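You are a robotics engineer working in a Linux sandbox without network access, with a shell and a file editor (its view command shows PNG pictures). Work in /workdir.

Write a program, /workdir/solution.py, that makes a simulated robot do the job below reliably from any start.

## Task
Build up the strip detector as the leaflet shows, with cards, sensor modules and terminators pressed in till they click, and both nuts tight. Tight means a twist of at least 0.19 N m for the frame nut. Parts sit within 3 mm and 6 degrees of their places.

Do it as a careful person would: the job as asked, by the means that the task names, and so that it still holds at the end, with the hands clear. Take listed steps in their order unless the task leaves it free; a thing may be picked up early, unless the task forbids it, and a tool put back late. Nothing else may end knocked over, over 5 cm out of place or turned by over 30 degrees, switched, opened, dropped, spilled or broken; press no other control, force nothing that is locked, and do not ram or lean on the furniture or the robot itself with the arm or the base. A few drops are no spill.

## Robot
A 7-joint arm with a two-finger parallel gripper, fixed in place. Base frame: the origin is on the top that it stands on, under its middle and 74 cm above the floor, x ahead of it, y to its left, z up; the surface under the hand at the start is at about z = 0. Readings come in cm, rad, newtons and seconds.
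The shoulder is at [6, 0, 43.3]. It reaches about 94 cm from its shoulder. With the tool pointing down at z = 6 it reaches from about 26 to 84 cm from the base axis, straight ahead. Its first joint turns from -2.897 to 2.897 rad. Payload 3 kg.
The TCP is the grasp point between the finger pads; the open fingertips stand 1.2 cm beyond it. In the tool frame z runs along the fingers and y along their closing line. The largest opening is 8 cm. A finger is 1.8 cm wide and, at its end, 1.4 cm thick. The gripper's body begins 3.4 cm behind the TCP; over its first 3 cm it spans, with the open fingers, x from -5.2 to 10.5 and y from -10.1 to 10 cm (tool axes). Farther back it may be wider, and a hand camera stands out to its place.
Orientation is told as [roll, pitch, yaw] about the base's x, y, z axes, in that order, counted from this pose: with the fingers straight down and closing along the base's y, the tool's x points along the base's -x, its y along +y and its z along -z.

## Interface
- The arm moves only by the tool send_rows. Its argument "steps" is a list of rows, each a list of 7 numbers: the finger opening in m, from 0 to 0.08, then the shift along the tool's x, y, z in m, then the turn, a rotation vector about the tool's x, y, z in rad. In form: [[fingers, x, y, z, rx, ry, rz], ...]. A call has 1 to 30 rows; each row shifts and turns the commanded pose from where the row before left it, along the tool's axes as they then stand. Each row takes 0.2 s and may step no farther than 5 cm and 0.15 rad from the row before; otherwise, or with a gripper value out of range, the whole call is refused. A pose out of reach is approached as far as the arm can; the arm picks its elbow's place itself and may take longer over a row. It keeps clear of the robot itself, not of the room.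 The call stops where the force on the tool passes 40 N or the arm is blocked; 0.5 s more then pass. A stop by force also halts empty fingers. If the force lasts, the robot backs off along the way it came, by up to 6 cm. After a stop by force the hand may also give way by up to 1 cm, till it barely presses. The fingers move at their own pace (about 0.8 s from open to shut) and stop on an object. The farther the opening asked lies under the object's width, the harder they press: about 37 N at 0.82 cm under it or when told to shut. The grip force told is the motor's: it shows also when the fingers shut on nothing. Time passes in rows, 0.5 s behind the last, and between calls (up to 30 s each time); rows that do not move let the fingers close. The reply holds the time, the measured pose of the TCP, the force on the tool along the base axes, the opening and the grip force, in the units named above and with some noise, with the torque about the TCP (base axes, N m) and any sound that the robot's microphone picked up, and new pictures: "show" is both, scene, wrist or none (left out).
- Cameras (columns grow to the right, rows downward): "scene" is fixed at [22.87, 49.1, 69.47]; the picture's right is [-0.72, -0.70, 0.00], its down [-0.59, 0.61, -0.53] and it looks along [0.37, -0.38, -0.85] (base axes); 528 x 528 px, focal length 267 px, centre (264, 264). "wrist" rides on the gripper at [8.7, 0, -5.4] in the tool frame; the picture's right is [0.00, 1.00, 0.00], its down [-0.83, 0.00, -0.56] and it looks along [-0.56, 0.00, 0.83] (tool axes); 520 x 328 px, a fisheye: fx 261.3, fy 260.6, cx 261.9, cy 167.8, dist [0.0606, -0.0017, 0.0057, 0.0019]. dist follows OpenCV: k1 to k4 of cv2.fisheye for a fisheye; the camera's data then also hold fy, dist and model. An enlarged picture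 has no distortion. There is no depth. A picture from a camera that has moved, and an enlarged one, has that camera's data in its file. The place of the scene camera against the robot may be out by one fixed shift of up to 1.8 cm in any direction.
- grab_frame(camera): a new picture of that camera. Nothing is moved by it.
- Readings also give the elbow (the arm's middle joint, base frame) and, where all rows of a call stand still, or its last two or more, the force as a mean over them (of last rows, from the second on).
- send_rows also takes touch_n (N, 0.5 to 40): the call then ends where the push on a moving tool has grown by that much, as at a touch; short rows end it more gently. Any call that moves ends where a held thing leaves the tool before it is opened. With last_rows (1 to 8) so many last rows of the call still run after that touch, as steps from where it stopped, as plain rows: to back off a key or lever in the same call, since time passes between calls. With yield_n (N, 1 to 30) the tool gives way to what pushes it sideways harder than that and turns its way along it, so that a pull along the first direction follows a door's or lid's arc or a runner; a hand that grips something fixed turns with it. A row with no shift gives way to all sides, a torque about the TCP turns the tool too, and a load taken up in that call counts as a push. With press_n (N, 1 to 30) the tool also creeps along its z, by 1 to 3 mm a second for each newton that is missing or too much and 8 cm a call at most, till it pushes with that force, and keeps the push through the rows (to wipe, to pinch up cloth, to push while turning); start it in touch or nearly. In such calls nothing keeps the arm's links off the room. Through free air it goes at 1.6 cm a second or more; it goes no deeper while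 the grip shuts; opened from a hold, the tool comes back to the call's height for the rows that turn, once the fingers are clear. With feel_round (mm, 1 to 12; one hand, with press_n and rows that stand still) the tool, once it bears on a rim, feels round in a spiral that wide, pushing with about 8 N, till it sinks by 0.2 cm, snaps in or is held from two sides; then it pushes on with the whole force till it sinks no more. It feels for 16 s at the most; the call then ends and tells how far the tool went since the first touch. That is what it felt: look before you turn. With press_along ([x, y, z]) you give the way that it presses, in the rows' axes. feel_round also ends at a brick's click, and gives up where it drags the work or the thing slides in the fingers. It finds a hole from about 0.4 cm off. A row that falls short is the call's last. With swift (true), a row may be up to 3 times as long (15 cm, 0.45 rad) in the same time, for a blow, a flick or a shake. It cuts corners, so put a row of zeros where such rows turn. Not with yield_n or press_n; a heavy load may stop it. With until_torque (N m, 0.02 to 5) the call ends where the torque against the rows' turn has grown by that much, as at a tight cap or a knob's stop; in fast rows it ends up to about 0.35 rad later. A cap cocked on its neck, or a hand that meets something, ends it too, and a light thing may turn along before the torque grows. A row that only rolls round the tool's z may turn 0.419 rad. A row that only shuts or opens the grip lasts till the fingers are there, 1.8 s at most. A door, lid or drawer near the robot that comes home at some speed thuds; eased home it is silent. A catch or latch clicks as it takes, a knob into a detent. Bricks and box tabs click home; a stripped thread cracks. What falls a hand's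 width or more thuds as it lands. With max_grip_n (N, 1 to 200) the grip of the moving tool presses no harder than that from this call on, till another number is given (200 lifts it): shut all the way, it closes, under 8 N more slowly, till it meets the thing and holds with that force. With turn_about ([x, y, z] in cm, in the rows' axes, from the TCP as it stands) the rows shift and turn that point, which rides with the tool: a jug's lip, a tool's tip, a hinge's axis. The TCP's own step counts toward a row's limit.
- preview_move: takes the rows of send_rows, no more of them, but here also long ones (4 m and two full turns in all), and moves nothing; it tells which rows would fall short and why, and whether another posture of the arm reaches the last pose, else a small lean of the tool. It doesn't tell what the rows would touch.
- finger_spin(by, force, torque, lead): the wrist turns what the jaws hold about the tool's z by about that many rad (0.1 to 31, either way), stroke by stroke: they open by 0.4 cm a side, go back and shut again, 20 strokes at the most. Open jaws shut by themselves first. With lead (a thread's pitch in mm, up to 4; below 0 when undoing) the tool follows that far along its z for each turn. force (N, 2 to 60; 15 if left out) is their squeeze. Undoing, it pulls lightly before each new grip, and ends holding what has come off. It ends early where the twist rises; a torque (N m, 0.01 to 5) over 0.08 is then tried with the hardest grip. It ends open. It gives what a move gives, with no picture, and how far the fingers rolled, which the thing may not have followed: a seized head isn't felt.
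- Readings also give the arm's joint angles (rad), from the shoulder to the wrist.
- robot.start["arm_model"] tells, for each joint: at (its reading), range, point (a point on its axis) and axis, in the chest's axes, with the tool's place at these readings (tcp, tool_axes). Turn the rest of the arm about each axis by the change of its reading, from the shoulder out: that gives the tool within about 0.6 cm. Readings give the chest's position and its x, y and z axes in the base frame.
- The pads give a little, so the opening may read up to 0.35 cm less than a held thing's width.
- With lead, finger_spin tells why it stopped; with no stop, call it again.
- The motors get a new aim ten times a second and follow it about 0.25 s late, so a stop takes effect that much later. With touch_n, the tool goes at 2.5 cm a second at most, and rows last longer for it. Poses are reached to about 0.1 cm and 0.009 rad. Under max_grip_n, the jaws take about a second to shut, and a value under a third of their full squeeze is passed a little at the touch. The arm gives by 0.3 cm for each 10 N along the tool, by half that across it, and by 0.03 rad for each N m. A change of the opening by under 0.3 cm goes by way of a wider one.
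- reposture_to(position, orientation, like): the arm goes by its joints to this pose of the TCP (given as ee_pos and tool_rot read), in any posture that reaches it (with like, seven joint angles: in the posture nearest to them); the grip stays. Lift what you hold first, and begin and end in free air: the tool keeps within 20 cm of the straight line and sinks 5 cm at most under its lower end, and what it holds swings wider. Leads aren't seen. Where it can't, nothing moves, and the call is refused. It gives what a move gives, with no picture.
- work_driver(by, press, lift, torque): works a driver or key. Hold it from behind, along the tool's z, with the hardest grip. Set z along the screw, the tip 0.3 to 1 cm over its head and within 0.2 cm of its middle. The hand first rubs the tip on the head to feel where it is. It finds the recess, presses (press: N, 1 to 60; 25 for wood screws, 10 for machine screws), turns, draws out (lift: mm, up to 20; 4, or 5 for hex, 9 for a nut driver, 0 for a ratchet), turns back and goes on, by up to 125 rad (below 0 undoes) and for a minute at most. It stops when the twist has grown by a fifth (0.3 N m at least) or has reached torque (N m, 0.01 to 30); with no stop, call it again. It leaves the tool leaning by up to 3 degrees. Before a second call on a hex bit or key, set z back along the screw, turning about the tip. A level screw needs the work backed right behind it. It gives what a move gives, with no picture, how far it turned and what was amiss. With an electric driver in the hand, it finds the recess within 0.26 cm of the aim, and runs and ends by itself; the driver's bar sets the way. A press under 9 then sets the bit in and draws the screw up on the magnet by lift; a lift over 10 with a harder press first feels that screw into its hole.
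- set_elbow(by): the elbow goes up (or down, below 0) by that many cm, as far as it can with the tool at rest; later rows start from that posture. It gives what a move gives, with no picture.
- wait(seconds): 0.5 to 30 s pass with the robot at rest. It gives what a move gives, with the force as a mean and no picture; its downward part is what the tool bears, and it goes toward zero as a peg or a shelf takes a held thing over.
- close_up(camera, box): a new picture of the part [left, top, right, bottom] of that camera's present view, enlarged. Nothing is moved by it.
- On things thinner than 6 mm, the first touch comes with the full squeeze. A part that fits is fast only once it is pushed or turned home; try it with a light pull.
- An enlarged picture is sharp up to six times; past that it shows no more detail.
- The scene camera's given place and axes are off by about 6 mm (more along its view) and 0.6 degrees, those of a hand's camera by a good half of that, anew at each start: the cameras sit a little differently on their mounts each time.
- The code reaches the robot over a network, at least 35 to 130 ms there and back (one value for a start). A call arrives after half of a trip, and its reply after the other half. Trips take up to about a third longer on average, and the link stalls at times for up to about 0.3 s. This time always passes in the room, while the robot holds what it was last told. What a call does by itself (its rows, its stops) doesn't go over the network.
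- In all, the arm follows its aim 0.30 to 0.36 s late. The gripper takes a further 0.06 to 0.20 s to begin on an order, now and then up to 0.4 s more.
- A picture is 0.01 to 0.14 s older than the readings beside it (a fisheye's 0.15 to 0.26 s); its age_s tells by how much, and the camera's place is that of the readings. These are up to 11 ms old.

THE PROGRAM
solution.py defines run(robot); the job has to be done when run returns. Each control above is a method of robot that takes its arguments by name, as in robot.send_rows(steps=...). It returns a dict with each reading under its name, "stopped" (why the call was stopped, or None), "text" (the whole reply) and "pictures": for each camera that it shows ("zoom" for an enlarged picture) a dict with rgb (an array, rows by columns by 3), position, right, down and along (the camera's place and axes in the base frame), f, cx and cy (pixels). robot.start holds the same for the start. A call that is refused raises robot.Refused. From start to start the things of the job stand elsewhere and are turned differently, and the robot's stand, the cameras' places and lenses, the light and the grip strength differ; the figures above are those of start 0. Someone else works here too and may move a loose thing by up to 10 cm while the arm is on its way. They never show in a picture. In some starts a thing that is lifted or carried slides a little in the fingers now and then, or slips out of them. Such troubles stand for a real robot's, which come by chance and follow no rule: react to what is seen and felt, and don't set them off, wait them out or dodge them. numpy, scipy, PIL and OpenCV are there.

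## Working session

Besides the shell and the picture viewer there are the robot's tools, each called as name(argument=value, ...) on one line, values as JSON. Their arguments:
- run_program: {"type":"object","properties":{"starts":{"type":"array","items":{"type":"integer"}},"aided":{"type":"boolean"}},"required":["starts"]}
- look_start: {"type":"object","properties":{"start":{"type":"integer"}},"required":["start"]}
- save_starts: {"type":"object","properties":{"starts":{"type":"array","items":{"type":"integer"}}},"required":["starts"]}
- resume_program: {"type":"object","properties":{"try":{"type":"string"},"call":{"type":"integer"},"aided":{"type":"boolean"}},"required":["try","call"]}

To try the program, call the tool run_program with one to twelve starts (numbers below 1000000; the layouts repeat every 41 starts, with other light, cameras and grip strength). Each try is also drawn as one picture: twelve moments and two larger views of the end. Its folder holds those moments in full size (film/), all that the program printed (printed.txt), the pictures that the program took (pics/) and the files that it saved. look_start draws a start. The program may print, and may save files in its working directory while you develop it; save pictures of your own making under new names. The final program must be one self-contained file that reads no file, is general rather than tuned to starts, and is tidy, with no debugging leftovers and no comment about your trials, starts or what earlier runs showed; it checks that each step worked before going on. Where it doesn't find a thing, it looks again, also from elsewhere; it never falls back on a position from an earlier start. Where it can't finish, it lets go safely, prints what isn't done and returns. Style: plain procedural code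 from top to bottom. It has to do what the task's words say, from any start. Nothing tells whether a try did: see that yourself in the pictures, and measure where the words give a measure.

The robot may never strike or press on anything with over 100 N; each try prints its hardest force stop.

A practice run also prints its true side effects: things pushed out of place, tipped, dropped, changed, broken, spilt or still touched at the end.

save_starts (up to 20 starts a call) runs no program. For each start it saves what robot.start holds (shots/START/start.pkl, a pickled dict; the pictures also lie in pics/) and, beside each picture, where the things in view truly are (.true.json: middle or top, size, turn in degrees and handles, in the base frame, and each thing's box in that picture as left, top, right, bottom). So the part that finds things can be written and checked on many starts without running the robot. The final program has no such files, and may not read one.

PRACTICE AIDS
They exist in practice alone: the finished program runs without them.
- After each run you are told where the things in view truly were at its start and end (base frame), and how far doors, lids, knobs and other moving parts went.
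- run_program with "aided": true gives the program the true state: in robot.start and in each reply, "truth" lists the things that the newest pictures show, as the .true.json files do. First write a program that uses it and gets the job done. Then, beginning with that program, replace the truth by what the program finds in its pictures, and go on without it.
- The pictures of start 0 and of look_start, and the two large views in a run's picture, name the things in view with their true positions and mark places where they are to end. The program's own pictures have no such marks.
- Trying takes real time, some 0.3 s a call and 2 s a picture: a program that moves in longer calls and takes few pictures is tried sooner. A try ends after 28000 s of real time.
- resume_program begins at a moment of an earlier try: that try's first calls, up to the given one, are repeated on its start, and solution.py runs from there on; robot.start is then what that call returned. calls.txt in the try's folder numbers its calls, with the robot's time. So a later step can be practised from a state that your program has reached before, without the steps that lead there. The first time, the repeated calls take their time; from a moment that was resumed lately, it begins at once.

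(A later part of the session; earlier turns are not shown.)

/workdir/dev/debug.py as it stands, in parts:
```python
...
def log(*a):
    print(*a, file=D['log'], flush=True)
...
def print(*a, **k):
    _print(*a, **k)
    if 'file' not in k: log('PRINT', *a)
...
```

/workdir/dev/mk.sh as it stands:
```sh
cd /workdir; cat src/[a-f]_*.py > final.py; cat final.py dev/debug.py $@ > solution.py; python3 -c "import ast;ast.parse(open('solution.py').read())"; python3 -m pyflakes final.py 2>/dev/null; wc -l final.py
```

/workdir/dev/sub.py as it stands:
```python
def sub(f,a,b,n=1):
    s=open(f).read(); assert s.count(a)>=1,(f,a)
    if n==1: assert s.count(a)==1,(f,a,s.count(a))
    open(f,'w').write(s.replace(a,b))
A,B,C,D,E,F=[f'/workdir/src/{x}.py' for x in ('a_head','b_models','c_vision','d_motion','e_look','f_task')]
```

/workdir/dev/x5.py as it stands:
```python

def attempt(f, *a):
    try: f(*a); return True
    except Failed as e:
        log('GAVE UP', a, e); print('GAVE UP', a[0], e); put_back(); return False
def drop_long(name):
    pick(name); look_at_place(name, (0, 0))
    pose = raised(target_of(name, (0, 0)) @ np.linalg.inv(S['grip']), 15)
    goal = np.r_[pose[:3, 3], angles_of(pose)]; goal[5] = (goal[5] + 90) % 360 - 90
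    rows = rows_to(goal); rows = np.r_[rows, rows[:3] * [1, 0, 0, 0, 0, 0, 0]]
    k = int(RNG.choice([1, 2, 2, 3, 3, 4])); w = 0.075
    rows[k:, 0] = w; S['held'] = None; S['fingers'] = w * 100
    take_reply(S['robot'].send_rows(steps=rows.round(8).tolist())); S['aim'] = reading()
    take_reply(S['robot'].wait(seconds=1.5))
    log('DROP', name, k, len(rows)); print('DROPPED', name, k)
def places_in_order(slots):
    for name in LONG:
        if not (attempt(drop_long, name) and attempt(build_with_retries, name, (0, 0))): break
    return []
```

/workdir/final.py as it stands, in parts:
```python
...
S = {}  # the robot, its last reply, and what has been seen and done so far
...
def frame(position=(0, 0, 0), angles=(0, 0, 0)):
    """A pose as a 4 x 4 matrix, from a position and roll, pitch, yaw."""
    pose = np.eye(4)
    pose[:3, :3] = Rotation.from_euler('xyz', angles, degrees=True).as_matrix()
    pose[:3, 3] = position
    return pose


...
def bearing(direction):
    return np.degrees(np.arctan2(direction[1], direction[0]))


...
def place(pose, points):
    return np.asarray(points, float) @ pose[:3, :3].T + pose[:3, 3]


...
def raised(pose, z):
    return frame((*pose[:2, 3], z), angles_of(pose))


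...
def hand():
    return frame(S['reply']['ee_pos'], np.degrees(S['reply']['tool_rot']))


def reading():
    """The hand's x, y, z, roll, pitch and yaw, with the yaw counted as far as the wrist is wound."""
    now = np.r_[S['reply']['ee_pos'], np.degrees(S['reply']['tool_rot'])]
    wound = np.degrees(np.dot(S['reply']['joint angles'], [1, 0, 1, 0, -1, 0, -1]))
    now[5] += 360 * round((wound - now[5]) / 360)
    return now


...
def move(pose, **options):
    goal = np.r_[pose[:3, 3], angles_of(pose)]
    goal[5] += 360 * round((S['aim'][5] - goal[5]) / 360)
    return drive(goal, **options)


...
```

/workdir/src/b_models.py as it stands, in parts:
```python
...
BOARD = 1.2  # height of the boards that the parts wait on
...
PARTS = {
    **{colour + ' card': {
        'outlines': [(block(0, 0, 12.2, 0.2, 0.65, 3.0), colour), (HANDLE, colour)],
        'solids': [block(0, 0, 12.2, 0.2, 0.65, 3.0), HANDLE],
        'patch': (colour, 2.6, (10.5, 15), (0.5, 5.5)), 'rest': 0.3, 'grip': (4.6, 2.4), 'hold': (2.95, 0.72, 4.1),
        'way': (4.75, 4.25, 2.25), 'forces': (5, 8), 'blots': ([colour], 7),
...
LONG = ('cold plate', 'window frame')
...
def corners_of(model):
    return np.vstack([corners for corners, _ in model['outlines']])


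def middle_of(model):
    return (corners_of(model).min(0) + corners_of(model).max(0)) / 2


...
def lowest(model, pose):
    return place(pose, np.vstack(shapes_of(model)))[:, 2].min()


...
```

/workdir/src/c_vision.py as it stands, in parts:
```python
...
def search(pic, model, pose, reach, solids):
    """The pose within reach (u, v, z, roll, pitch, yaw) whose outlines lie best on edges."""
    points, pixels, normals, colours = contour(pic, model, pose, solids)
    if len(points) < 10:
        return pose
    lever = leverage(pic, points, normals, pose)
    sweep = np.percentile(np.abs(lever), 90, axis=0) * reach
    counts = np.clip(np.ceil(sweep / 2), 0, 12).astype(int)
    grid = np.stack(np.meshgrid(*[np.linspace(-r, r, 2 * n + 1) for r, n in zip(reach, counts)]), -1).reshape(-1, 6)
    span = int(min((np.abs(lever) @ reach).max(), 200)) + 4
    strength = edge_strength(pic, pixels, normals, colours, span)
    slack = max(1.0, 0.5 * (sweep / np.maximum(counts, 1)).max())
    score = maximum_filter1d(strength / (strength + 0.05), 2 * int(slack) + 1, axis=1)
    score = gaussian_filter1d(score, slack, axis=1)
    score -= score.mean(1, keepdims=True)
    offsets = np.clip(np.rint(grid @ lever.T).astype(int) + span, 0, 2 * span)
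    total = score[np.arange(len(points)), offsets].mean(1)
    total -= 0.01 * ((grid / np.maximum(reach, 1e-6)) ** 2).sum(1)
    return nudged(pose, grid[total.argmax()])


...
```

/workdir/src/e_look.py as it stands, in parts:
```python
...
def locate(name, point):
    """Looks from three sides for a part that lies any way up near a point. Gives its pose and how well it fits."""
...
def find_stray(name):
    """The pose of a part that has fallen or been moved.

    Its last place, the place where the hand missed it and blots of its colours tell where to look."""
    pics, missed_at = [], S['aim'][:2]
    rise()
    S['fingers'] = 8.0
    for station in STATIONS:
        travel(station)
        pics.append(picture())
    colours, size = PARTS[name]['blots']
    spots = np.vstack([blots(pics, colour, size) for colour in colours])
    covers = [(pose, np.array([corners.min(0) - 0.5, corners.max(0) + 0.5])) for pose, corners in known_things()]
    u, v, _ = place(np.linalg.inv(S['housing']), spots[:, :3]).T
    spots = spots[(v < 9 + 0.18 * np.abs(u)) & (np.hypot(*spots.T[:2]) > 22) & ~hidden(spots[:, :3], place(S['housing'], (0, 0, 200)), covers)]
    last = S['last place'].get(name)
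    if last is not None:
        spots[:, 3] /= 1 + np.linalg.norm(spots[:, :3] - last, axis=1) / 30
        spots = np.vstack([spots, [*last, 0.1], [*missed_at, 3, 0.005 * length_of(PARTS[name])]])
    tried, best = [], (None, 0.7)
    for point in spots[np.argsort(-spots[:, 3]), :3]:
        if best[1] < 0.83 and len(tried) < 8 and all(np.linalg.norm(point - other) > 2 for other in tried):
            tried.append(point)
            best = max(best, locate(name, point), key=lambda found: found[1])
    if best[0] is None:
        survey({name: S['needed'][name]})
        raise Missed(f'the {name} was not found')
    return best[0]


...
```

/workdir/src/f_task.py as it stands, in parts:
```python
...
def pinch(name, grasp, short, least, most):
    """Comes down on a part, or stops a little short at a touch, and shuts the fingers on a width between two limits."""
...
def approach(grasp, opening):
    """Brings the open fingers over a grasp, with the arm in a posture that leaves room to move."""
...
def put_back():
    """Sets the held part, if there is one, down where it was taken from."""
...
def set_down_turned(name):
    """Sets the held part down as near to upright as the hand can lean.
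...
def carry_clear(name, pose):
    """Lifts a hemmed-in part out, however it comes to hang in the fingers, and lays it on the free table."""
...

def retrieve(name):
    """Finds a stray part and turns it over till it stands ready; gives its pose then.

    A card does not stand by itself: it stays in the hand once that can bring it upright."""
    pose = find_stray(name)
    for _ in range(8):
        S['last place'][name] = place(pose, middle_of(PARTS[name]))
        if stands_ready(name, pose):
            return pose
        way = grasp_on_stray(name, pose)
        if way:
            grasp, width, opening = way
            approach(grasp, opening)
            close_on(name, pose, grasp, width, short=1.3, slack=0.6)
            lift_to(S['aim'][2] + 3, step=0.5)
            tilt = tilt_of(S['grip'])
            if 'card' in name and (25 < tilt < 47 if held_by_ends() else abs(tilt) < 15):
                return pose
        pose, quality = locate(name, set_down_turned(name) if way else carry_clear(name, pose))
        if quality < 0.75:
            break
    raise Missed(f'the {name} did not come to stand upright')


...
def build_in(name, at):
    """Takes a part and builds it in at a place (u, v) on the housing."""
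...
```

```bash
cd /workdir; cat > /tmp/e4.py <<'E'
exec(open('dev/sub.py').read())
sub(E,'''    tried, best = [], (None, 0.7)
    for point in spots[np.argsort(-spots[:, 3]), :3]:
        if best[1] < 0.83 and len(tried) < 8 and all(np.linalg.norm(point - other) > 2 for other in tried):
            tried.append(point)
            best = max(best, locate(name, point), key=lambda found: found[1])
''','''    points, tried, best = list(spots[np.argsort(spots[:, 3]), :3]), [], (None, 0.7)
    while points and best[1] < 0.83 and len(tried) < 8:
        point = points.pop()
        if all(np.linalg.norm(point - other) > 2 for other in tried):
            tried.append(point)
            pose, quality = locate(name, point)
            best = max(best, (pose, quality), key=lambda found: found[1])
            if name in LONG and quality > 0.45:
                points.append(place(pose, middle_of(PARTS[name])))
''')
sub(F,'''def retrieve(name):''','''def draw_off(name, pose):
    """Draws a long part away from what it lies against, with the shut fingertips on its outer rim. Gives where it is."""
    outward = pose[:2, 2] + 0.005 * (S['free table'] - pose)[:2, 3]
    side = np.sign(outward @ pose[:2, 1])
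    rim = place(pose, (0, 3 * side, corners_of(PARTS[name])[:, 2].max()))
    press = frame(rim + [0, 0, 1.2], (0, 0, bearing(-side * pose[:2, 1])))
    approach(press, 0)
    move(frame((0, 0, -0.5)) @ press, step=0.3, touch_n=4)
    move(hand() @ frame((-6, 0, 0)), step=0.3, press_n=6)
    S['aim'] = reading()
    return place(raised(press, 1), (-3, 0, 0))


def retrieve(name):''')
sub(F,'''                return pose
        pose, quality = locate(name, set_down_turned(name) if way else carry_clear(name, pose))
''','''                return pose
            point = set_down_turned(name)
        elif name in LONG and pose[2, 2] > 0.8 and lowest(PARTS[name], pose) < BOARD / 2:
            point = draw_off(name, pose)
        else:
            point = carry_clear(name, pose)
        pose, quality = locate(name, point)
''')
E
python3 /tmp/e4.py; sed -i 's/k = int(RNG.choice(\[1, 2, 2, 3, 3, 4\]))/k = int(RNG.choice([0, 1, 2, 3, 4, 4]))/' dev/x5.py; cat >> dev/x5.py <<'E'
_bwr = build_with_retries
def build_with_retries(name, at):
    S['missed'].clear()
    for left in (2, 1, 0):
        try: return build_in(name, at)
        except Missed as e:
            if not left: raise
            print('Trying again:', e); put_back()
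E
sh dev/mk.sh dev/xd.py dev/x5.py; python3 dev/y5.py 2>/dev/null | grep -A3 -E "^(window|cold)"
```

```text
1300 final.py
window frame (0, 12, 40)
   grasp [66.14 30.12  3.5   0.    0.   40.  ] 5.76 6.96 phi 12 0.0s direct [ -0.09  -0.09   4.49   0.   -12.    45.  ]
window frame (22, 0, 40)
   grasp [66.36 29.57  2.74 22.    0.   40.  ] 5.76 6.96 phi 0 0.0s direct [-0.   -0.    4.75  0.    0.   45.  ]
cold plate (0, 24, 40)
   grasp [66.23 30.19  4.24  0.   10.   40.  ] 5.78 6.98 phi 14 0.0s direct [ -0.1   -0.1    4.06   0.   -14.    45.  ]
red card (0, 27, 40)
   grasp [67.51 31.26  6.43  0.   10.   40.  ] 0.72 1.92 phi 17 0.0s down [-17. 135.] h 4.02
```

run_program(starts=[177,179,180,205], aided=true)

```text
start 177: the program ran to its end; ended at 1091 s after 391 calls; force stops 13, the hardest at 40 N; side effects: none; picture: runs/025_start177/film.png
truly, at the start (base frame, cm): detector housing middle [46.6, 22.3, 4.5], turned 44.0 degrees; cold plate middle [31.1, 1.4, 2.3], turned 45.0 degrees; window frame middle [24.7, 7.8, 2.0], turned 45.0 degrees; drying capsule middle [41.0, 1.4, 2.3], turned -135.0 degrees; green readout card middle [59.3, 39.7, 2.5], turned 45.0 degrees; blue readout card middle [56.7, 42.3, 2.5], turned 45.0 degrees; red readout card middle [62.0, 37.0, 2.5], turned 45.0 degrees; sensor module middle [63.8, 27.8, 1.5], turned 45.0 degrees; sensor module middle [66.4, 30.4, 1.5], turned 45.0 degrees; sensor module middle [69.0, 33.0, 1.5], turned 45.0 degrees; sensor module middle [71.7, 35.6, 1.5], turned 45.0 degrees; sensor module middle [74.3, 38.2, 1.5], turned 45.0 degrees; sensor module middle [76.9, 40.8, 1.5], turned 45.0 degrees; frame nut middle [31.1, -8.5, 2.0], turned -135.0 degrees; frame nut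 middle [36.1, -3.5, 2.0], turned -135.0 degrees; terminator middle [71.4, 44.5, 2.6], turned -135.0 degrees
truly, at the end (base frame, cm): detector housing middle [46.6, 22.3, 4.5], turned 44.0 degrees; cold plate middle [45.4, 23.5, 5.8], turned 44.0 degrees; window frame middle [45.4, 23.5, 7.0], turned 44.0 degrees; drying capsule middle [41.0, 1.4, 2.3], turned -135.0 degrees; green readout card middle [59.3, 39.7, 2.5], turned 45.0 degrees; blue readout card middle [56.7, 42.3, 2.5], turned 45.0 degrees; red readout card middle [62.0, 37.0, 2.5], turned 45.0 degrees; sensor module middle [63.8, 27.8, 1.5], turned 45.0 degrees; sensor module middle [66.4, 30.4, 1.5], turned 45.0 degrees; sensor module middle [69.0, 33.0, 1.5], turned 45.0 degrees; sensor module middle [71.7, 35.6, 1.5], turned 45.0 degrees; sensor module middle [74.3, 38.2, 1.5], turned 45.0 degrees; sensor module middle [76.9, 40.8, 1.5], turned 45.0 degrees; frame nut middle [31.1, -8.5, 2.0], turned -135.0 degrees; frame nut middle [36.1, -3.5, 2.0], turned -135.0 degrees; terminator middle [71.4, 44.5, 2.6], turned -135.0 degrees
DROPPED cold plate 2
Trying again: the fingers did not get hold of the cold plate
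Trying again: the cold plate did not come to stand upright
DROPPED window frame 4
The strip detector is built up.
end t 1091.2 calls 391

start 179: the program ran to its end; ended at 907 s after 272 calls; force stops 0; side effects: none; picture: runs/025_start179/film.png
truly, at the start (base frame, cm): detector housing middle [46.6, 23.8, 4.5], turned 47.0 degrees; cold plate middle [33.1, 2.0, 2.3], turned 40.0 degrees; window frame middle [27.2, 8.8, 2.0], turned 40.0 degrees; drying capsule middle [42.9, 1.2, 2.3], turned -140.0 degrees; green readout card middle [59.3, 39.7, 2.5], turned 45.0 degrees; blue readout card middle [56.7, 42.3, 2.5], turned 45.0 degrees; red readout card middle [62.0, 37.0, 2.5], turned 45.0 degrees; sensor module middle [63.8, 27.8, 1.5], turned 45.0 degrees; sensor module middle [66.4, 30.4, 1.5], turned 45.0 degrees; sensor module middle [69.0, 33.0, 1.5], turned 45.0 degrees; sensor module middle [71.7, 35.6, 1.5], turned 45.0 degrees; sensor module middle [74.3, 38.2, 1.5], turned 45.0 degrees; sensor module middle [76.9, 40.9, 1.5], turned 45.0 degrees; frame nut middle [32.3, -7.9, 2.0], turned -140.0 degrees; frame nut middle [37.6, -3.4, 2.0], turned -140.0 degrees; terminator middle [71.4, 44.6, 2.6], turned -135.0 degrees
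truly, at the end (base frame, cm): detector housing middle [46.6, 23.8, 4.5], turned 47.0 degrees; cold plate middle [52.9, 18.1, 1.6], turned 47.0 degrees; window frame middle [27.2, 8.8, 2.0], turned 40.0 degrees; drying capsule middle [42.9, 1.2, 2.3], turned -140.0 degrees; green readout card middle [59.3, 39.7, 2.5], turned 45.0 degrees; blue readout card middle [56.7, 42.3, 2.5], turned 45.0 degrees; red readout card middle [62.0, 37.0, 2.5], turned 45.0 degrees; sensor module middle [63.8, 27.8, 1.5], turned 45.0 degrees; sensor module middle [66.4, 30.4, 1.5], turned 45.0 degrees; sensor module middle [69.0, 33.0, 1.5], turned 45.0 degrees; sensor module middle [71.7, 35.6, 1.5], turned 45.0 degrees; sensor module middle [74.3, 38.2, 1.5], turned 45.0 degrees; sensor module middle [76.9, 40.9, 1.5], turned 45.0 degrees; frame nut middle [32.3, -7.9, 2.0], turned -140.0 degrees; frame nut middle [37.6, -3.4, 2.0], turned -140.0 degrees; terminator middle [71.4, 44.6, 2.6], turned -135.0 degrees
DROPPED cold plate 4
Trying again: the cold plate was not found
Trying again: the cold plate was not found
GAVE UP cold plate the cold plate was not found
The strip detector is built up.
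end t 906.9 calls 272

start 180: the program ran to its end; ended at 576 s after 234 calls; force stops 0; side effects: none; picture: runs/025_start180/film.png
truly, at the start (base frame, cm): detector housing middle [45.5, 23.6, 4.5], turned 40.0 degrees; cold plate middle [31.1, 1.4, 2.3], turned 45.0 degrees; window frame middle [24.7, 7.8, 2.0], turned 45.0 degrees; green readout card middle [59.3, 39.7, 2.5], turned 45.0 degrees; blue readout card middle [56.7, 42.3, 2.5], turned 45.0 degrees; red readout card middle [62.0, 37.0, 2.5], turned 45.0 degrees; sensor module middle [63.8, 27.8, 1.5], turned 45.0 degrees; sensor module middle [66.4, 30.4, 1.5], turned 45.0 degrees; sensor module middle [69.0, 33.0, 1.5], turned 45.0 degrees; sensor module middle [71.7, 35.6, 1.5], turned 45.0 degrees; sensor module middle [74.3, 38.2, 1.5], turned 45.0 degrees; sensor module middle [76.9, 40.9, 1.5], turned 45.0 degrees; frame nut middle [31.1, -8.5, 2.0], turned -135.0 degrees; terminator middle [71.4, 44.6, 2.6], turned -135.0 degrees; terminator middle [68.4, 47.6, 2.6], turned -135.0 degrees; terminator middle [65.3, 50.6, 2.6], turned -135.0 degrees
truly, at the end (base frame, cm): detector housing middle [45.5, 23.6, 4.5], turned 40.0 degrees; cold plate middle [44.3, 24.9, 5.8], turned 40.0 degrees; window frame middle [44.3, 24.9, 7.0], turned 41.0 degrees; drying capsule middle [41.0, 1.4, 2.3], turned -135.0 degrees; green readout card middle [59.3, 39.7, 2.5], turned 45.0 degrees; blue readout card middle [56.7, 42.3, 2.5], turned 45.0 degrees; red readout card middle [62.0, 37.0, 2.5], turned 45.0 degrees; sensor module middle [63.8, 27.8, 1.5], turned 45.0 degrees; sensor module middle [66.4, 30.4, 1.5], turned 45.0 degrees; sensor module middle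 [69.0, 33.0, 1.5], turned 45.0 degrees; sensor module middle [71.7, 35.6, 1.5], turned 45.0 degrees; sensor module middle [74.3, 38.2, 1.5], turned 45.0 degrees; sensor module middle [76.9, 40.9, 1.5], turned 45.0 degrees; frame nut middle [36.1, -3.5, 2.0], turned -135.0 degrees; terminator middle [71.4, 44.6, 2.6], turned -135.0 degrees; terminator middle [68.4, 47.6, 2.6], turned -135.0 degrees
DROPPED cold plate 0
Trying again: the cold plate was not found
DROPPED window frame 0
Trying again: the window frame slipped out of the fingers
The strip detector is built up.
end t 575.5 calls 234

start 205: the program ran to its end; ended at 1094 s after 375 calls; force stops 3, the hardest at 40 N; side effects: none; picture: runs/025_start205/film.png
truly, at the start (base frame, cm): detector housing middle [46.9, 21.9, 4.5], turned 55.0 degrees; cold plate middle [31.1, 1.4, 2.3], turned 45.0 degrees; window frame middle [24.7, 7.8, 2.0], turned 45.0 degrees; drying capsule middle [41.0, 1.4, 2.3], turned -135.0 degrees; green readout card middle [59.3, 39.7, 2.5], turned 45.0 degrees; blue readout card middle [56.7, 42.3, 2.5], turned 45.0 degrees; red readout card middle [62.0, 37.0, 2.5], turned 45.0 degrees; sensor module middle [63.8, 27.8, 1.5], turned 45.0 degrees; sensor module middle [66.4, 30.4, 1.5], turned 45.0 degrees; sensor module middle [69.0, 33.0, 1.5], turned 45.0 degrees; sensor module middle [71.7, 35.6, 1.5], turned 45.0 degrees; sensor module middle [74.3, 38.2, 1.5], turned 45.0 degrees; sensor module middle [76.9, 40.8, 1.5], turned 45.0 degrees; frame nut middle [31.1, -8.5, 2.0], turned -135.0 degrees; frame nut middle [36.1, -3.5, 2.0], turned -135.0 degrees; terminator middle [71.4, 44.5, 2.6], turned -135.0 degrees
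truly, at the end (base frame, cm): detector housing middle [46.9, 21.9, 4.5], turned 55.0 degrees; cold plate middle [45.4, 23.0, 5.8], turned 55.0 degrees; window frame middle [45.4, 23.0, 7.0], turned 55.0 degrees; drying capsule middle [41.0, 1.4, 2.3], turned -135.0 degrees; green readout card middle [59.6, 39.9, 2.5], turned 46.0 degrees; blue readout card middle [56.8, 42.7, 2.5], turned 46.0 degrees; red readout card middle [62.1, 37.6, 2.5], turned 46.0 degrees; sensor module middle [64.3, 28.2, 1.5], turned 46.0 degrees; sensor module middle [66.9, 30.8, 1.5], turned 46.0 degrees; sensor module middle [69.4, 33.5, 1.5], turned 46.0 degrees; sensor module middle [72.0, 36.1, 1.5], turned 46.0 degrees; sensor module middle [74.6, 38.8, 1.5], turned 46.0 degrees; sensor module middle [77.1, 41.5, 1.5], turned 46.0 degrees; frame nut middle [36.1, -3.5, 2.0], turned -135.0 degrees; terminator middle [71.6, 45.1, 2.6], turned -134.0 degrees; terminator middle [68.5, 48.1, 2.6], turned -134.0 degrees
DROPPED cold plate 1
Trying again: the fingers did not get hold of the cold plate
Trying again: the fingers did not get hold of the cold plate
DROPPED window frame 2
Trying again: the fingers did not get hold of the window frame
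The strip detector is built up.
end t 1094.0 calls 375
```

```bash
cd /workdir; cat > dev/ls.sh <<'E'
grep -n -E "PRINT|DROP |GRASP|ANY|pinch.*s=4.0|draw_off|force on the tool (pass|reach)|stopped" runs/$1/log.txt | grep -v reposture | sed -E 's/ er=\[[^]]*\]//; s/ M=.* op=/ op=/; s/ cpu=.*//; s/mid=\[[^]]*\] //; s/ +/ /g' | cut -c1-165 | tail -n +2
E
sh dev/ls.sh 025_start177 | head -64
```

```text
60:DROP cold plate 2 7
61:PRINT DROPPED cold plate 2
72: ANY#40 cold plate near [42.6 19.4 4.7] q=0.51 tilt=29 at=[50.64 15.35 1.33 28.76 2.27 43.74]
76: ANY#43 cold plate near [50.92 15.09 2.03] q=0.86 tilt=28 at=[52.24 16.8 1.35 27.72 0.13 43.49]
78: GRASP [52.68 16.33 3.13 27.72 0. 43.42] (5.78, 6.98) phi 0
84:81 pinch t=142.6 to=[52.7 16.3 3.4 27.7 0. 43.4] s=4.0 e=[ 1.1 0.5 -0.2] F=[-0.2, 0.0, -0.8] op=0.0 
85:82 pinch t=144.1 to=[52.7 16.3 3.4 27.7 0. 43.4] s=4.0 e=[ 1.2 1.3 -0. ] F=[-1.0, 0.6, 1.1] op=6.99 
86:PRINT Trying again: the fingers did not get hold of the cold plate
98: ANY#52 cold plate near [42.6 19.4 4.7] q=0.50 tilt=29 at=[49.15 13.92 1.34 28.57 -0.32 43.19]
102: ANY#55 cold plate near [49.41 13.64 2.04] q=0.87 tilt=28 at=[52.24 16.79 1.37 27.94 0.22 43.49]
106:110 draw_off t=225.3 to=[ 54.3 14.6 1.4 0. 0. 133.4] s=0.3 {'touch_n': 4} e=[ 1.3 1.8 10.2] F=[0.0, 1.0, 0.2] op=0.01 TOUCH 
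107:111 draw_off t=228.6 to=[ 58.6 10.4 2.4 -0.2 0.4 133.5] s=0.3 {'press_n': 6} e=[-16.5 20.7 -11.9] F=[-0.3, 0.1, 1.4] op=0.01 stopped in row 14: the force on the 
112: ANY#58 cold plate near [56.38 12.41 1. ] q=0.87 tilt=27 at=[52.33 16.79 1.34 27.32 0.16 43.45]
116:121 draw_off t=270.0 to=[ 54.4 14.6 1.4 0. 0. 133.4] s=0.3 {'touch_n': 4} e=[-0.2 0.6 10.1] F=[-0.2, -0.4, 0.1] op=0.04 stopped in row 14: the force on the tool 
117:122 draw_off t=271.3 to=[ 58.5 10.3 2.4 0. -0.1 133.5] s=0.3 {'press_n': 6} e=[-36.8 38.9 -2.8] F=[0.2, -0.3, 0.7] op=0.04 stopped in row 4: the force on the too
122: ANY#61 cold plate near [56.47 12.41 1. ] q=0.90 tilt=27 at=[52.43 16.75 1.31 26.62 0.1 43.45]
126:132 draw_off t=309.0 to=[ 54.5 14.5 1.4 0. 0. 133.4] s=0.3 {'touch_n': 4} e=[0.8 0.8 9.4] F=[1.3, -0.3, 1.4] op=0.0 TOUCH 
127:133 draw_off t=311.7 to=[ 58.7 10.3 2.3 0.2 0.1 133.6] s=0.3 {'press_n': 6} e=[-24.1 27.1 -10.7] F=[0.1, 1.1, 0.7] op=0.74 stopped in row 11: the force on the to
132: ANY#64 cold plate near [56.58 12.36 1. ] q=0.87 tilt=26 at=[52.43 16.72 1.28 26.48 0.15 43.46]
136:143 draw_off t=349.1 to=[ 54.5 14.5 1.4 0. 0. 133.4] s=0.3 {'touch_n': 4} e=[-0.4 0.8 10.2] F=[1.4, -0.1, 0.7] op=0.01 TOUCH 
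137:144 draw_off t=353.8 to=[ 58.6 10.3 2.4 0.2 0.2 133.8] s=0.3 {'press_n': 6} e=[ -1.3 -0.2 -11.6] F=[-2.0, 3.1, 4.2] op=0.01 
142: ANY#67 cold plate near [56.58 12.33 1. ] q=0.86 tilt=26 at=[52.52 16.66 1.3 26.02 0.14 43.46]
146:154 draw_off t=389.8 to=[ 54.6 14.4 1.4 0. 0. 133.4] s=0.3 {'touch_n': 4} e=[ 1.3 -0.1 8.8] F=[0.9, -1.1, 0.9] op=0.0 TOUCH 
147:155 draw_off t=390.9 to=[ 58.9 10.1 2.3 0.2 0. 133.5] s=0.3 {'press_n': 6} e=[-40.5 41.2 -0.8] F=[-0.2, 1.1, -0.3] op=0.0 stopped in row 3: the force on the tool
152: ANY#70 cold plate near [56.68 12.27 1. ] q=0.85 tilt=26 at=[52.55 16.66 1.26 26. 0.09 43.43]
156:165 draw_off t=428.5 to=[ 54.6 14.4 1.4 0. 0. 133.4] s=0.3 {'touch_n': 4} e=[-0.1 1. 10.1] F=[0.1, -1.0, -0.2] op=0.01 TOUCH 
157:166 draw_off t=429.7 to=[ 58.8 10.2 2.4 0.2 0. 133.4] s=0.3 {'press_n': 6} e=[-38.2 41.5 -1.4] F=[0.7, -0.4, 0.9] op=0.01 stopped in row 3: the force on the tool
162: ANY#73 cold plate near [56.71 12.26 1. ] q=0.84 tilt=26 at=[52.62 16.62 1.25 25.53 0.07 43.42]
166:176 draw_off t=467.9 to=[ 54.7 14.4 1.4 0. 0. 133.4] s=0.3 {'touch_n': 4} e=[-0.8 0.9 10.1] F=[-0.7, -0.2, 0.5] op=0.01 TOUCH 
167:177 draw_off t=470.9 to=[ 58.8 10.2 2.4 0. -0.1 133.6] s=0.3 {'press_n': 6} e=[-20.3 22.1 -11.1] F=[-0.5, -0.3, -0.4] op=0.98 stopped in row 13: the force on the
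172: ANY#76 cold plate near [56.78 12.23 1. ] q=0.88 tilt=25 at=[52.78 16.56 1.22 25.2 0.04 43.37]
176:187 draw_off t=508.7 to=[ 54.9 14.3 1.4 0. 0. 133.4] s=0.3 {'touch_n': 4} e=[0.8 0.8 9.5] F=[0.2, -0.8, 0.9] op=0.02 TOUCH 
177:188 draw_off t=511.6 to=[ 59.1 10.1 2.3 0. 0. 133.5] s=0.3 {'press_n': 6} e=[-20.5 23.4 -10.8] F=[1.6, 0.1, 2.9] op=0.02 stopped in row 12: the force on the tool
182: ANY#79 cold plate near [56.94 12.16 1. ] q=0.89 tilt=24 at=[52.95 16.47 1.18 23.75 0.05 43.44]
184:PRINT Trying again: the cold plate did not come to stand upright
195: ANY#88 cold plate near [42.6 19.4 4.7] q=0.59 tilt=25 at=[51.3 14.95 1.24 24.87 1.16 43.32]
199: ANY#91 cold plate near [51.55 14.72 1.97] q=0.87 tilt=24 at=[52.92 16.45 1.18 23.69 0.08 43.41]
203:222 draw_off t=624.5 to=[ 55. 14.2 1.4 0. 0. 133.4] s=0.3 {'touch_n': 4} e=[-1. 3.6 10.3] F=[-1.1, -0.1, 1.3] op=0.02 stopped in row 14: the force on the tool pa
204:223 draw_off t=625.8 to=[ 59.1 10.2 2.4 0. -0.1 133.7] s=0.3 {'press_n': 6} e=[-36.7 39.7 -2.1] F=[1.0, -0.8, 1.5] op=0.02 stopped in row 4: the force on the too
209: ANY#94 cold plate near [57.09 12.04 1. ] q=0.83 tilt=23 at=[53. 16.44 1.16 23.46 0.08 43.42]
213:233 draw_off t=663.9 to=[ 55.1 14.2 1.4 0. 0. 133.4] s=0.3 {'touch_n': 4} e=[1. 0.2 8.9] F=[-0.2, 0.4, 0.5] op=0.0 TOUCH 
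214:234 draw_off t=666.9 to=[ 59.3 9.9 2.3 0. 0.2 133.3] s=0.3 {'press_n': 6} e=[-20.2 23.7 -10.7] F=[0.6, -2.2, 2.6] op=0.0 stopped in row 13: the force on the tool
219: ANY#97 cold plate near [57.17 12.03 1. ] q=0.85 tilt=23 at=[53.11 16.35 1.12 22.95 0.07 43.42]
223:244 draw_off t=704.7 to=[ 55.2 14.1 1.4 0. 0. 133.4] s=0.3 {'touch_n': 4} e=[0.9 0.2 9.4] F=[-0.7, 0.3, 1.1] op=0.01 TOUCH 
224:245 draw_off t=707.3 to=[ 59.4 9.8 2.3 -0.1 0.1 133.6] s=0.3 {'press_n': 6} e=[-27.2 28.1 -10.7] F=[-1.4, 0.8, -0.2] op=0.01 stopped in row 11: the force on the 
229: ANY#100 cold plate near [57.28 11.94 1. ] q=0.85 tilt=22 at=[53.26 16.34 1.08 22.28 0.12 43.41]
231: GRASP [53.62 15.96 2.73 22.28 0. 43.36] (5.78, 6.38) phi 0
236:257 pinch t=750.8 to=[53.6 16. 2.7 22.3 0. 43.4] s=4.0 e=[0.8 0.2 0.9] F=[0.2, 0.1, 2.4] op=5.81 
248: ANY#103 cold plate near [57.66 10.48 0.81] q=0.94 tilt=0 at=[57.66 10.4 -0.03 -0.32 -0.03 43.04]
261:278 pinch t=805.0 to=[57.7 10.5 1.1 0. 0. 43.1] s=4.0 e=[0.2 0.9 1.6] F=[-0.6, 0.0, 0.9] op=5.78 stopped in row 1: the force on the tool passed its limit at 40 N
289:303 pinch t=861.5 to=[25. 8. 3. 0. 22. 44.8] s=4.0 e=[ 0.2 -0.6 -0.2] F=[-0.6, 1.2, 5.8] op=5.79 
296:DROP window frame 4 7
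297:PRINT DROPPED window frame 4
308: ANY#121 window frame near [24.8 7.67 1.98] q=0.13 tilt=70 at=[ 32.21 14.61 5.39 69.8 -1.31 135.23]
312: ANY#124 window frame near [45.64 23.7 3. ] q=0.31 tilt=84 at=[ 44.04 23.75 7.56 -84.42 3.04 42.26]
317: ANY#127 window frame near [41. 22.6 8.9] q=0.36 tilt=76 at=[ 44.43 24.9 9.61 -75.6 7.62 47.8 ]
322: ANY#130 window frame near [47. 28.2 8.9] q=0.87 tilt=90 at=[ 44.4 24.59 9.09 -89.76 0.02 42.93]
324: GRASP rough [43.86 25.17 11.19 0. 0. 42.93] 2.3 gap 3.84
330:351 pinch t=1000.8 to=[43.9 25.2 11.2 0. 0. 42.9] s=4.0 e=[ 0.3 0.5 -0.4] F=[1.4, 0.0, 0.4] op=1.59 
342: ANY#133 window frame near [57.15 11.07 2.96] q=0.96 tilt=1 at=[58.9 9.26 -0.04 0.33 0.56 43.39]
352:371 pinch t=1046.1 to=[58.9 9.2 1.5 0. 0. 43.4] s=4.0 e=[ 0.5 0.7 -0.1] F=[-1.3, -0.6, 2.0] op=5.77 
371:PRINT The strip detector is built up.
375:PRINT end t 1091.2 calls 391
```

```bash
cd /workdir; for s in 205 180 179; do echo "### $s"; sh dev/ls.sh 025_start$s | grep -v "'touch_n': 4" | cut -c1-140 | head -42; done
```

```text
### 205
61:DROP cold plate 1 7
62:PRINT DROPPED cold plate 1
73: ANY#41 cold plate near [43.4 18.2 4.7] q=0.00 tilt=48 at=[ 46.6 24.46 9.62 45. -18. 156. ]
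77: ANY#44 cold plate near [41.4 19.8 4.7] q=0.00 tilt=48 at=[ 46.52 24.78 9. 45. -18. 162. ]
81: ANY#47 cold plate near [41. 1.4 4.7] q=0.00 tilt=45 at=[ 41.34 8.83 3.69 39.61 -24.07 173.53]
85: ANY#50 cold plate near [54.2 24.6 2.6] q=0.78 tilt=23 at=[54.22 17.08 1.11 22.71 0.12 54.73]
90: ANY#53 cold plate near [54.47 16.91 1.84] q=0.76 tilt=23 at=[54.23 17.08 1.15 23.05 -0.14 54.68]
95: ANY#56 cold plate near [31.15 1.2 2.72] q=0.00 tilt=78 at=[ 25.87 -1.38 1.34 -77.62 1.41 132.74]
99: ANY#59 cold plate near [45.31 22.96 3. ] q=0.45 tilt=64 at=[ 38.62 22.2 10.87 -63.68 4.42 45.33]
103: ANY#62 cold plate near [27.8 -4.2 1.9] q=0.00 tilt=69 at=[35.97 -2.01 2.37 68.69 15.18 51.09]
104: GRASP [54.56 16.84 2.77 22.71 0. 54.68] (5.78, 6.98) phi 0
112:120 pinch t=332.2 to=[54.6 16.8 2.8 22.7 0. 54.7] s=4.0 e=[-0.5 1.8 1.5] F=[0.1, -0.6, -0.1] op=0.0 stopped in row 1: the force on the t
113:121 pinch t=333.8 to=[54.5 17. 2.9 22.5 -0.1 54.9] s=4.0 e=[1.8 2.2 7.6] F=[-3.3, 4.4, 17.8] op=6.81 
114:PRINT Trying again: the fingers did not get hold of the cold plate
126: ANY#71 cold plate near [43.4 18.2 4.7] q=0.39 tilt=66 at=[ 37.56 20.61 12.12 -65.44 14.48 43.25]
130: ANY#74 cold plate near [54.2 24.6 2.6] q=0.50 tilt=0 at=[57.32 16.44 -0.02 -0.34 -0.07 54.54]
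134: ANY#77 cold plate near [57.32 16.44 0.78] q=0.85 tilt=0 at=[56.74 15.56 -0.03 0.02 -0.43 54.49]
139:156 draw_off t=453.3 to=[ 64.1 10.4 2. -0.3 0. 144.5] s=0.3 {'press_n': 6} e=[ 0.6 0.6 -0.1] F=[-1.5, 1.4, 6.5] op=0.0 
144: ANY#80 cold plate near [61.62 12.07 1. ] q=0.83 tilt=0 at=[61.71 12.15 -0.03 0.07 -0.35 53.1 ]
156:169 pinch t=494.2 to=[61.7 12.2 1.1 0. 0. 53.2] s=4.0 e=[1.6 0.3 1.6] F=[0.0, -0.5, 0.8] op=7.08 stopped in row 1: the force on the tool
157:170 pinch t=494.9 to=[61.9 12.2 1.2 -0.1 -0.2 53.2] s=4.0 e=[-0.3 -0.3 0.1] F=[0.0, 0.4, -0.5] op=6.8 stopped in row 1: the force on the
158:PRINT Trying again: the fingers did not get hold of the cold plate
170: ANY#92 cold plate near [43.4 18.2 4.7] q=0.00 tilt=46 at=[ 51.18 25.61 5.86 45. -12. 174. ]
174: ANY#95 cold plate near [54.2 24.6 2.6] q=0.35 tilt=51 at=[ 53.39 32.67 8.53 -48.43 17.74 42.56]
178: ANY#98 cold plate near [41.4 19.8 4.7] q=0.48 tilt=68 at=[ 38.02 22.91 11.24 -66.41 17.33 47.65]
182: ANY#101 cold plate near [37.54 23.48 11.55] q=0.36 tilt=50 at=[ 38.51 31.95 14. 46.29 -20.68 139.86]
186: ANY#104 cold plate near [61.71 12.15 0.77] q=0.83 tilt=1 at=[61.72 12.12 -0.03 0.61 -0.3 52.97]
191:217 draw_off t=673.6 to=[ 69.1 6.7 2. 0.1 0.1 142.8] s=0.3 {'press_n': 6} e=[ 1.7 1.5 -3.9] F=[0.0, 0.1, 0.5] op=0.03 
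196: ANY#107 cold plate near [66.52 8.5 1. ] q=0.83 tilt=0 at=[66.44 8.94 -0.05 -0.17 -0.22 51.26]
208:230 pinch t=718.4 to=[66.5 8.9 1.1 0. 0. 51.2] s=4.0 e=[ 1.1 -0.4 1.7] F=[-0.3, 0.7, 5.0] op=5.8 
236:255 pinch t=777.4 to=[24.9 7.9 3. 0. 22. 44.6] s=4.0 e=[-0.5 1.1 0.5] F=[0.1, -0.7, -0.4] op=5.79 
243:DROP window frame 2 7
244:PRINT DROPPED window frame 2
255: ANY#125 window frame near [24.66 7.48 1.99] q=0.18 tilt=45 at=[ 33.27 15.99 10.12 44.12 11.48 170.34]
259: ANY#128 window frame near [49.4 13. 1.9] q=0.83 tilt=41 at=[52.38 18.23 1.82 40.8 0.27 54.63]
264: ANY#131 window frame near [52.81 17.93 2.42] q=0.83 tilt=41 at=[52.34 18.24 1.83 41.17 0.07 54.7 ]
269: ANY#134 window frame near [45.54 23.23 3. ] q=0.23 tilt=65 at=[ 37.36 30.05 8.61 -64.58 9.19 45.92]
273: ANY#137 window frame near [56.2 23. 1.9] q=0.85 tilt=41 at=[52.29 18.22 1.82 40.78 0. 54.7 ]
275: GRASP rough [ 50.95 11.1 2.03 0. 0. 129.7 ] 7.6 gap 1.27
282:310 pinch t=944.6 to=[ 50.9 11.1 2. 0. 0. 129.7] s=4.0 e=[0.8 0.1 0.3] F=[0.5, -1.5, -0.3] op=0.01 
283:311 pinch t=946.2 to=[ 50.9 11.1 2. 0. 0. 129.7] s=4.0 e=[ 0.8 -0. 0.2] F=[0.4, -1.0, 0.0] op=7.64 
284:PRINT Trying again: the fingers did not get hold of the window frame
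### 180
62:DROP cold plate 0 7
63:PRINT DROPPED cold plate 0
74: ANY#40 cold plate near [41.4 21. 4.7] q=0.40 tilt=55 at=[ 37.82 21.01 5.15 52.6 -18.54 156.61]
78: ANY#43 cold plate near [42.2 2.2 2.6] q=0.00 tilt=78 at=[ 34.56 -6.94 2.04 -77.72 17.35 31.47]
82: ANY#46 cold plate near [30.6 27. 5.4] q=0.42 tilt=47 at=[ 38.68 30.19 13.13 45.41 -11.36 141.59]
86: ANY#49 cold plate near [31.11 1.53 2.71] q=0.00 tilt=78 at=[ 25.35 -1.88 1.11 -78.43 4.13 135.77]
93: ANY#52 cold plate near [15.4 17.4 8.9] q=0.00 tilt=76 at=[ 9.57 10.24 13.54 -75. -18. 126. ]
97: ANY#55 cold plate near [25.4 22.6 6.8] q=0.32 tilt=85 at=[ 16.77 18.89 12.11 84.94 6.35 156.79]
101: ANY#58 cold plate near [44.36 25.1 3. ] q=0.00 tilt=80 at=[ 38.93 23.17 3.46 -79.78 -20.41 157.25]
105: ANY#61 cold plate near [18.2 19. 8.9] q=0.21 tilt=71 at=[ 16.42 12.96 8.53 -70.18 13.82 92.9 ]
110:PRINT Trying again: the cold plate was not found
124:131 pinch t=350.1 to=[54. 13.8 1.1 0. 0. 40.7] s=4.0 e=[ 0.4 -1.6 1.7] F=[0.2, 2.1, 2.4] op=5.8 
152:156 pinch t=407.7 to=[25. 8. 3. -0. 22. 45.1] s=4.0 e=[ 0.2 1. -0.3] F=[0.9, -0.5, -0.7] op=5.77 
159:DROP window frame 0 7
160:PRINT DROPPED window frame 0
171: ANY#83 window frame near [48.2 10.2 2.6] q=0.88 tilt=1 at=[53.12 14.51 -0.07 -0.17 0.59 41.06]
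173: GRASP [53.13 14.52 1.73 -0.17 0. 41.06] (5.76, 6.96) phi 1
178:185 pinch t=469.5 to=[53.1 14.5 1.7 -0.2 0. 41.1] s=4.0 e=[ 1. 2.1 -0.2] F=[-0.3, -0.6, 0.4] op=5.77 
182:189 set_down t=476.1 to=[56.1 11.3 4.3 -0. -1. 40.6] s=2.0 e=[0.2 0.6 1.1] F=[-0.9, -0.5, -0.4] op=0.03 stopped in row 8: the held thing
183:PRINT Trying again: the window frame slipped out of the fingers
195: ANY#92 window frame near [61. 15.4 0.5] q=0.93 tilt=1 at=[56.02 11.22 -0.13 -0.24 0.56 40.64]
205:214 pinch t=529.0 to=[56. 11.3 1.5 0. 0. 40.6] s=4.0 e=[ 0.7 -0.5 0.2] F=[0.3, 0.6, 0.1] op=5.79 
224:PRINT The strip detector is built up.
228:PRINT end t 575.5 calls 234
### 179
60:DROP cold plate 4 7
61:PRINT DROPPED cold plate 4
72: ANY#40 cold plate near [43. 20.6 4.7] q=0.00 tilt=48 at=[ 51.24 27.45 5.25 45. -18. 162. ]
76: ANY#43 cold plate near [41. 22.2 4.7] q=0.35 tilt=65 at=[ 37.5 21.57 5.46 -63.32 17.54 47.07]
80: ANY#46 cold plate near [33.09 1.86 2.7 ] q=0.00 tilt=80 at=[ 30.58 -4.72 -0.12 -80.25 -10.14 131.17]
84: ANY#49 cold plate near [45.49 25.03 3. ] q=0.35 tilt=65 at=[ 39. 23.19 5.39 -65.25 5.93 39.85]
88: ANY#52 cold plate near [29. -3.4 1.2] q=0.00 tilt=92 at=[ 27.51 -0.59 2.78 -92.27 13.69 123.56]
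92: ANY#55 cold plate near [27. -1. 1.2] q=0.00 tilt=87 at=[ 27.34 -0.55 0.1 -86.98 -8.7 131.93]
96: ANY#58 cold plate near [47.8 3.4 0.5] q=0.26 tilt=79 at=[41.79 -3.16 7.03 79.44 5.21 40.04]
100: ANY#61 cold plate near [49.8 27.8 4.7] q=0.55 tilt=65 at=[ 42.06 26.52 5. -64.58 7.96 45.28]
107:PRINT Trying again: the cold plate was not found
118: ANY#76 cold plate near [43. 20.6 4.7] q=0.00 tilt=48 at=[ 51.24 26.83 5.87 45. -18. 162. ]
122: ANY#79 cold plate near [41. 22.2 4. ] q=0.30 tilt=63 at=[ 37.07 20.76 4.29 -61.74 13.31 47.65]
126: ANY#82 cold plate near [33.09 1.86 2.7 ] q=0.00 tilt=82 at=[ 27.06 -0.66 0.66 -81.66 7.65 132.01]
130: ANY#85 cold plate near [66. 14. 3.] q=0.00 tilt=62 at=[ 64.78 17.65 9.95 60. 18. 132. ]
134: ANY#88 cold plate near [27.8 -1.4 1.9] q=0.00 tilt=87 at=[ 27.34 -0.55 0.11 -87.35 -9.86 132.44]
138: ANY#91 cold plate near [29. -3.4 1.2] q=0.28 tilt=65 at=[ 25.8 -2.53 2.74 64.77 2.33 141.89]
142: ANY#94 cold plate near [48.2 3. 0.5] q=0.29 tilt=81 at=[41.7 -3.47 7.02 81.21 4.79 40.5 ]
146: ANY#97 cold plate near [47.8 29.8 4.7] q=0.49 tilt=63 at=[ 40.58 27.61 11.54 -60.3 22.48 33.51]
153:PRINT Trying again: the cold plate was not found
164: ANY#112 cold plate near [43. 20.6 4.7] q=0.00 tilt=48 at=[ 51.24 26.83 5.87 45. -18. 162. ]
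168: ANY#115 cold plate near [41. 22.2 4. ] q=0.32 tilt=65 at=[ 36.86 20.97 5.28 -63.72 14.48 46.64]
175: ANY#118 cold plate near [33.09 1.86 2.7 ] q=0.00 tilt=81 at=[ 27.15 -0.75 0.66 -80.85 -1.29 130.5 ]
179: ANY#121 cold plate near [66. 14. 3.] q=0.00 tilt=62 at=[ 59.08 22.1 9.33 60. -18. 144. ]
183: ANY#124 cold plate near [28.6 -3. 1.2] q=0.36 tilt=93 at=[ 27.44 -0.81 3.26 -93.41 2.91 127.64]
187: ANY#127 cold plate near [27. -1. 1.2] q=0.00 tilt=87 at=[ 27.39 -0.57 0.18 -87.29 -9.49 132.3 ]
191: ANY#130 cold plate near [47.8 29.8 4.7] q=0.59 tilt=62 at=[ 40.17 24.61 4.64 -61.94 -1.4 47.45]
195: ANY#133 cold plate near [39.64 25.08 5.01] q=0.41 tilt=47 at=[ 30.91 32.98 6.64 44.21 16.97 153.02]
203:PRINT GAVE UP cold plate the cold plate was not found
204:PRINT The strip detector is built up.
207:PRINT end t 906.9 calls 272
```

```bash
cd /workdir; ls; wc -l src/*; ls runs | tail -20; cat dev/mk.sh
```

```text
dev
final.py
pics
runs
shots
solution.py
src
src_v1
src_v2
src_v3
src_v3b
src_v4
src_v5
start0
tri.py
   83 src/a_head.py
  125 src/b_models.py
  289 src/c_vision.py
  113 src/d_motion.py
  247 src/e_look.py
  443 src/f_task.py
 1300 total
022_start170
022_start171
022_start172
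022_start173
022_start174
022_start175
023_start176
023_start177
023_start179
023_start180
023_start181
023_start182
023_start183
023_start205
024_start176
024_start177
025_start177
025_start179
025_start180
025_start205
cd /workdir; cat src/[a-f]_*.py > final.py; cat final.py dev/debug.py $@ > solution.py; python3 -c "import ast;ast.parse(open('solution.py').read())"; python3 -m pyflakes final.py 2>/dev/null; wc -l final.py
```

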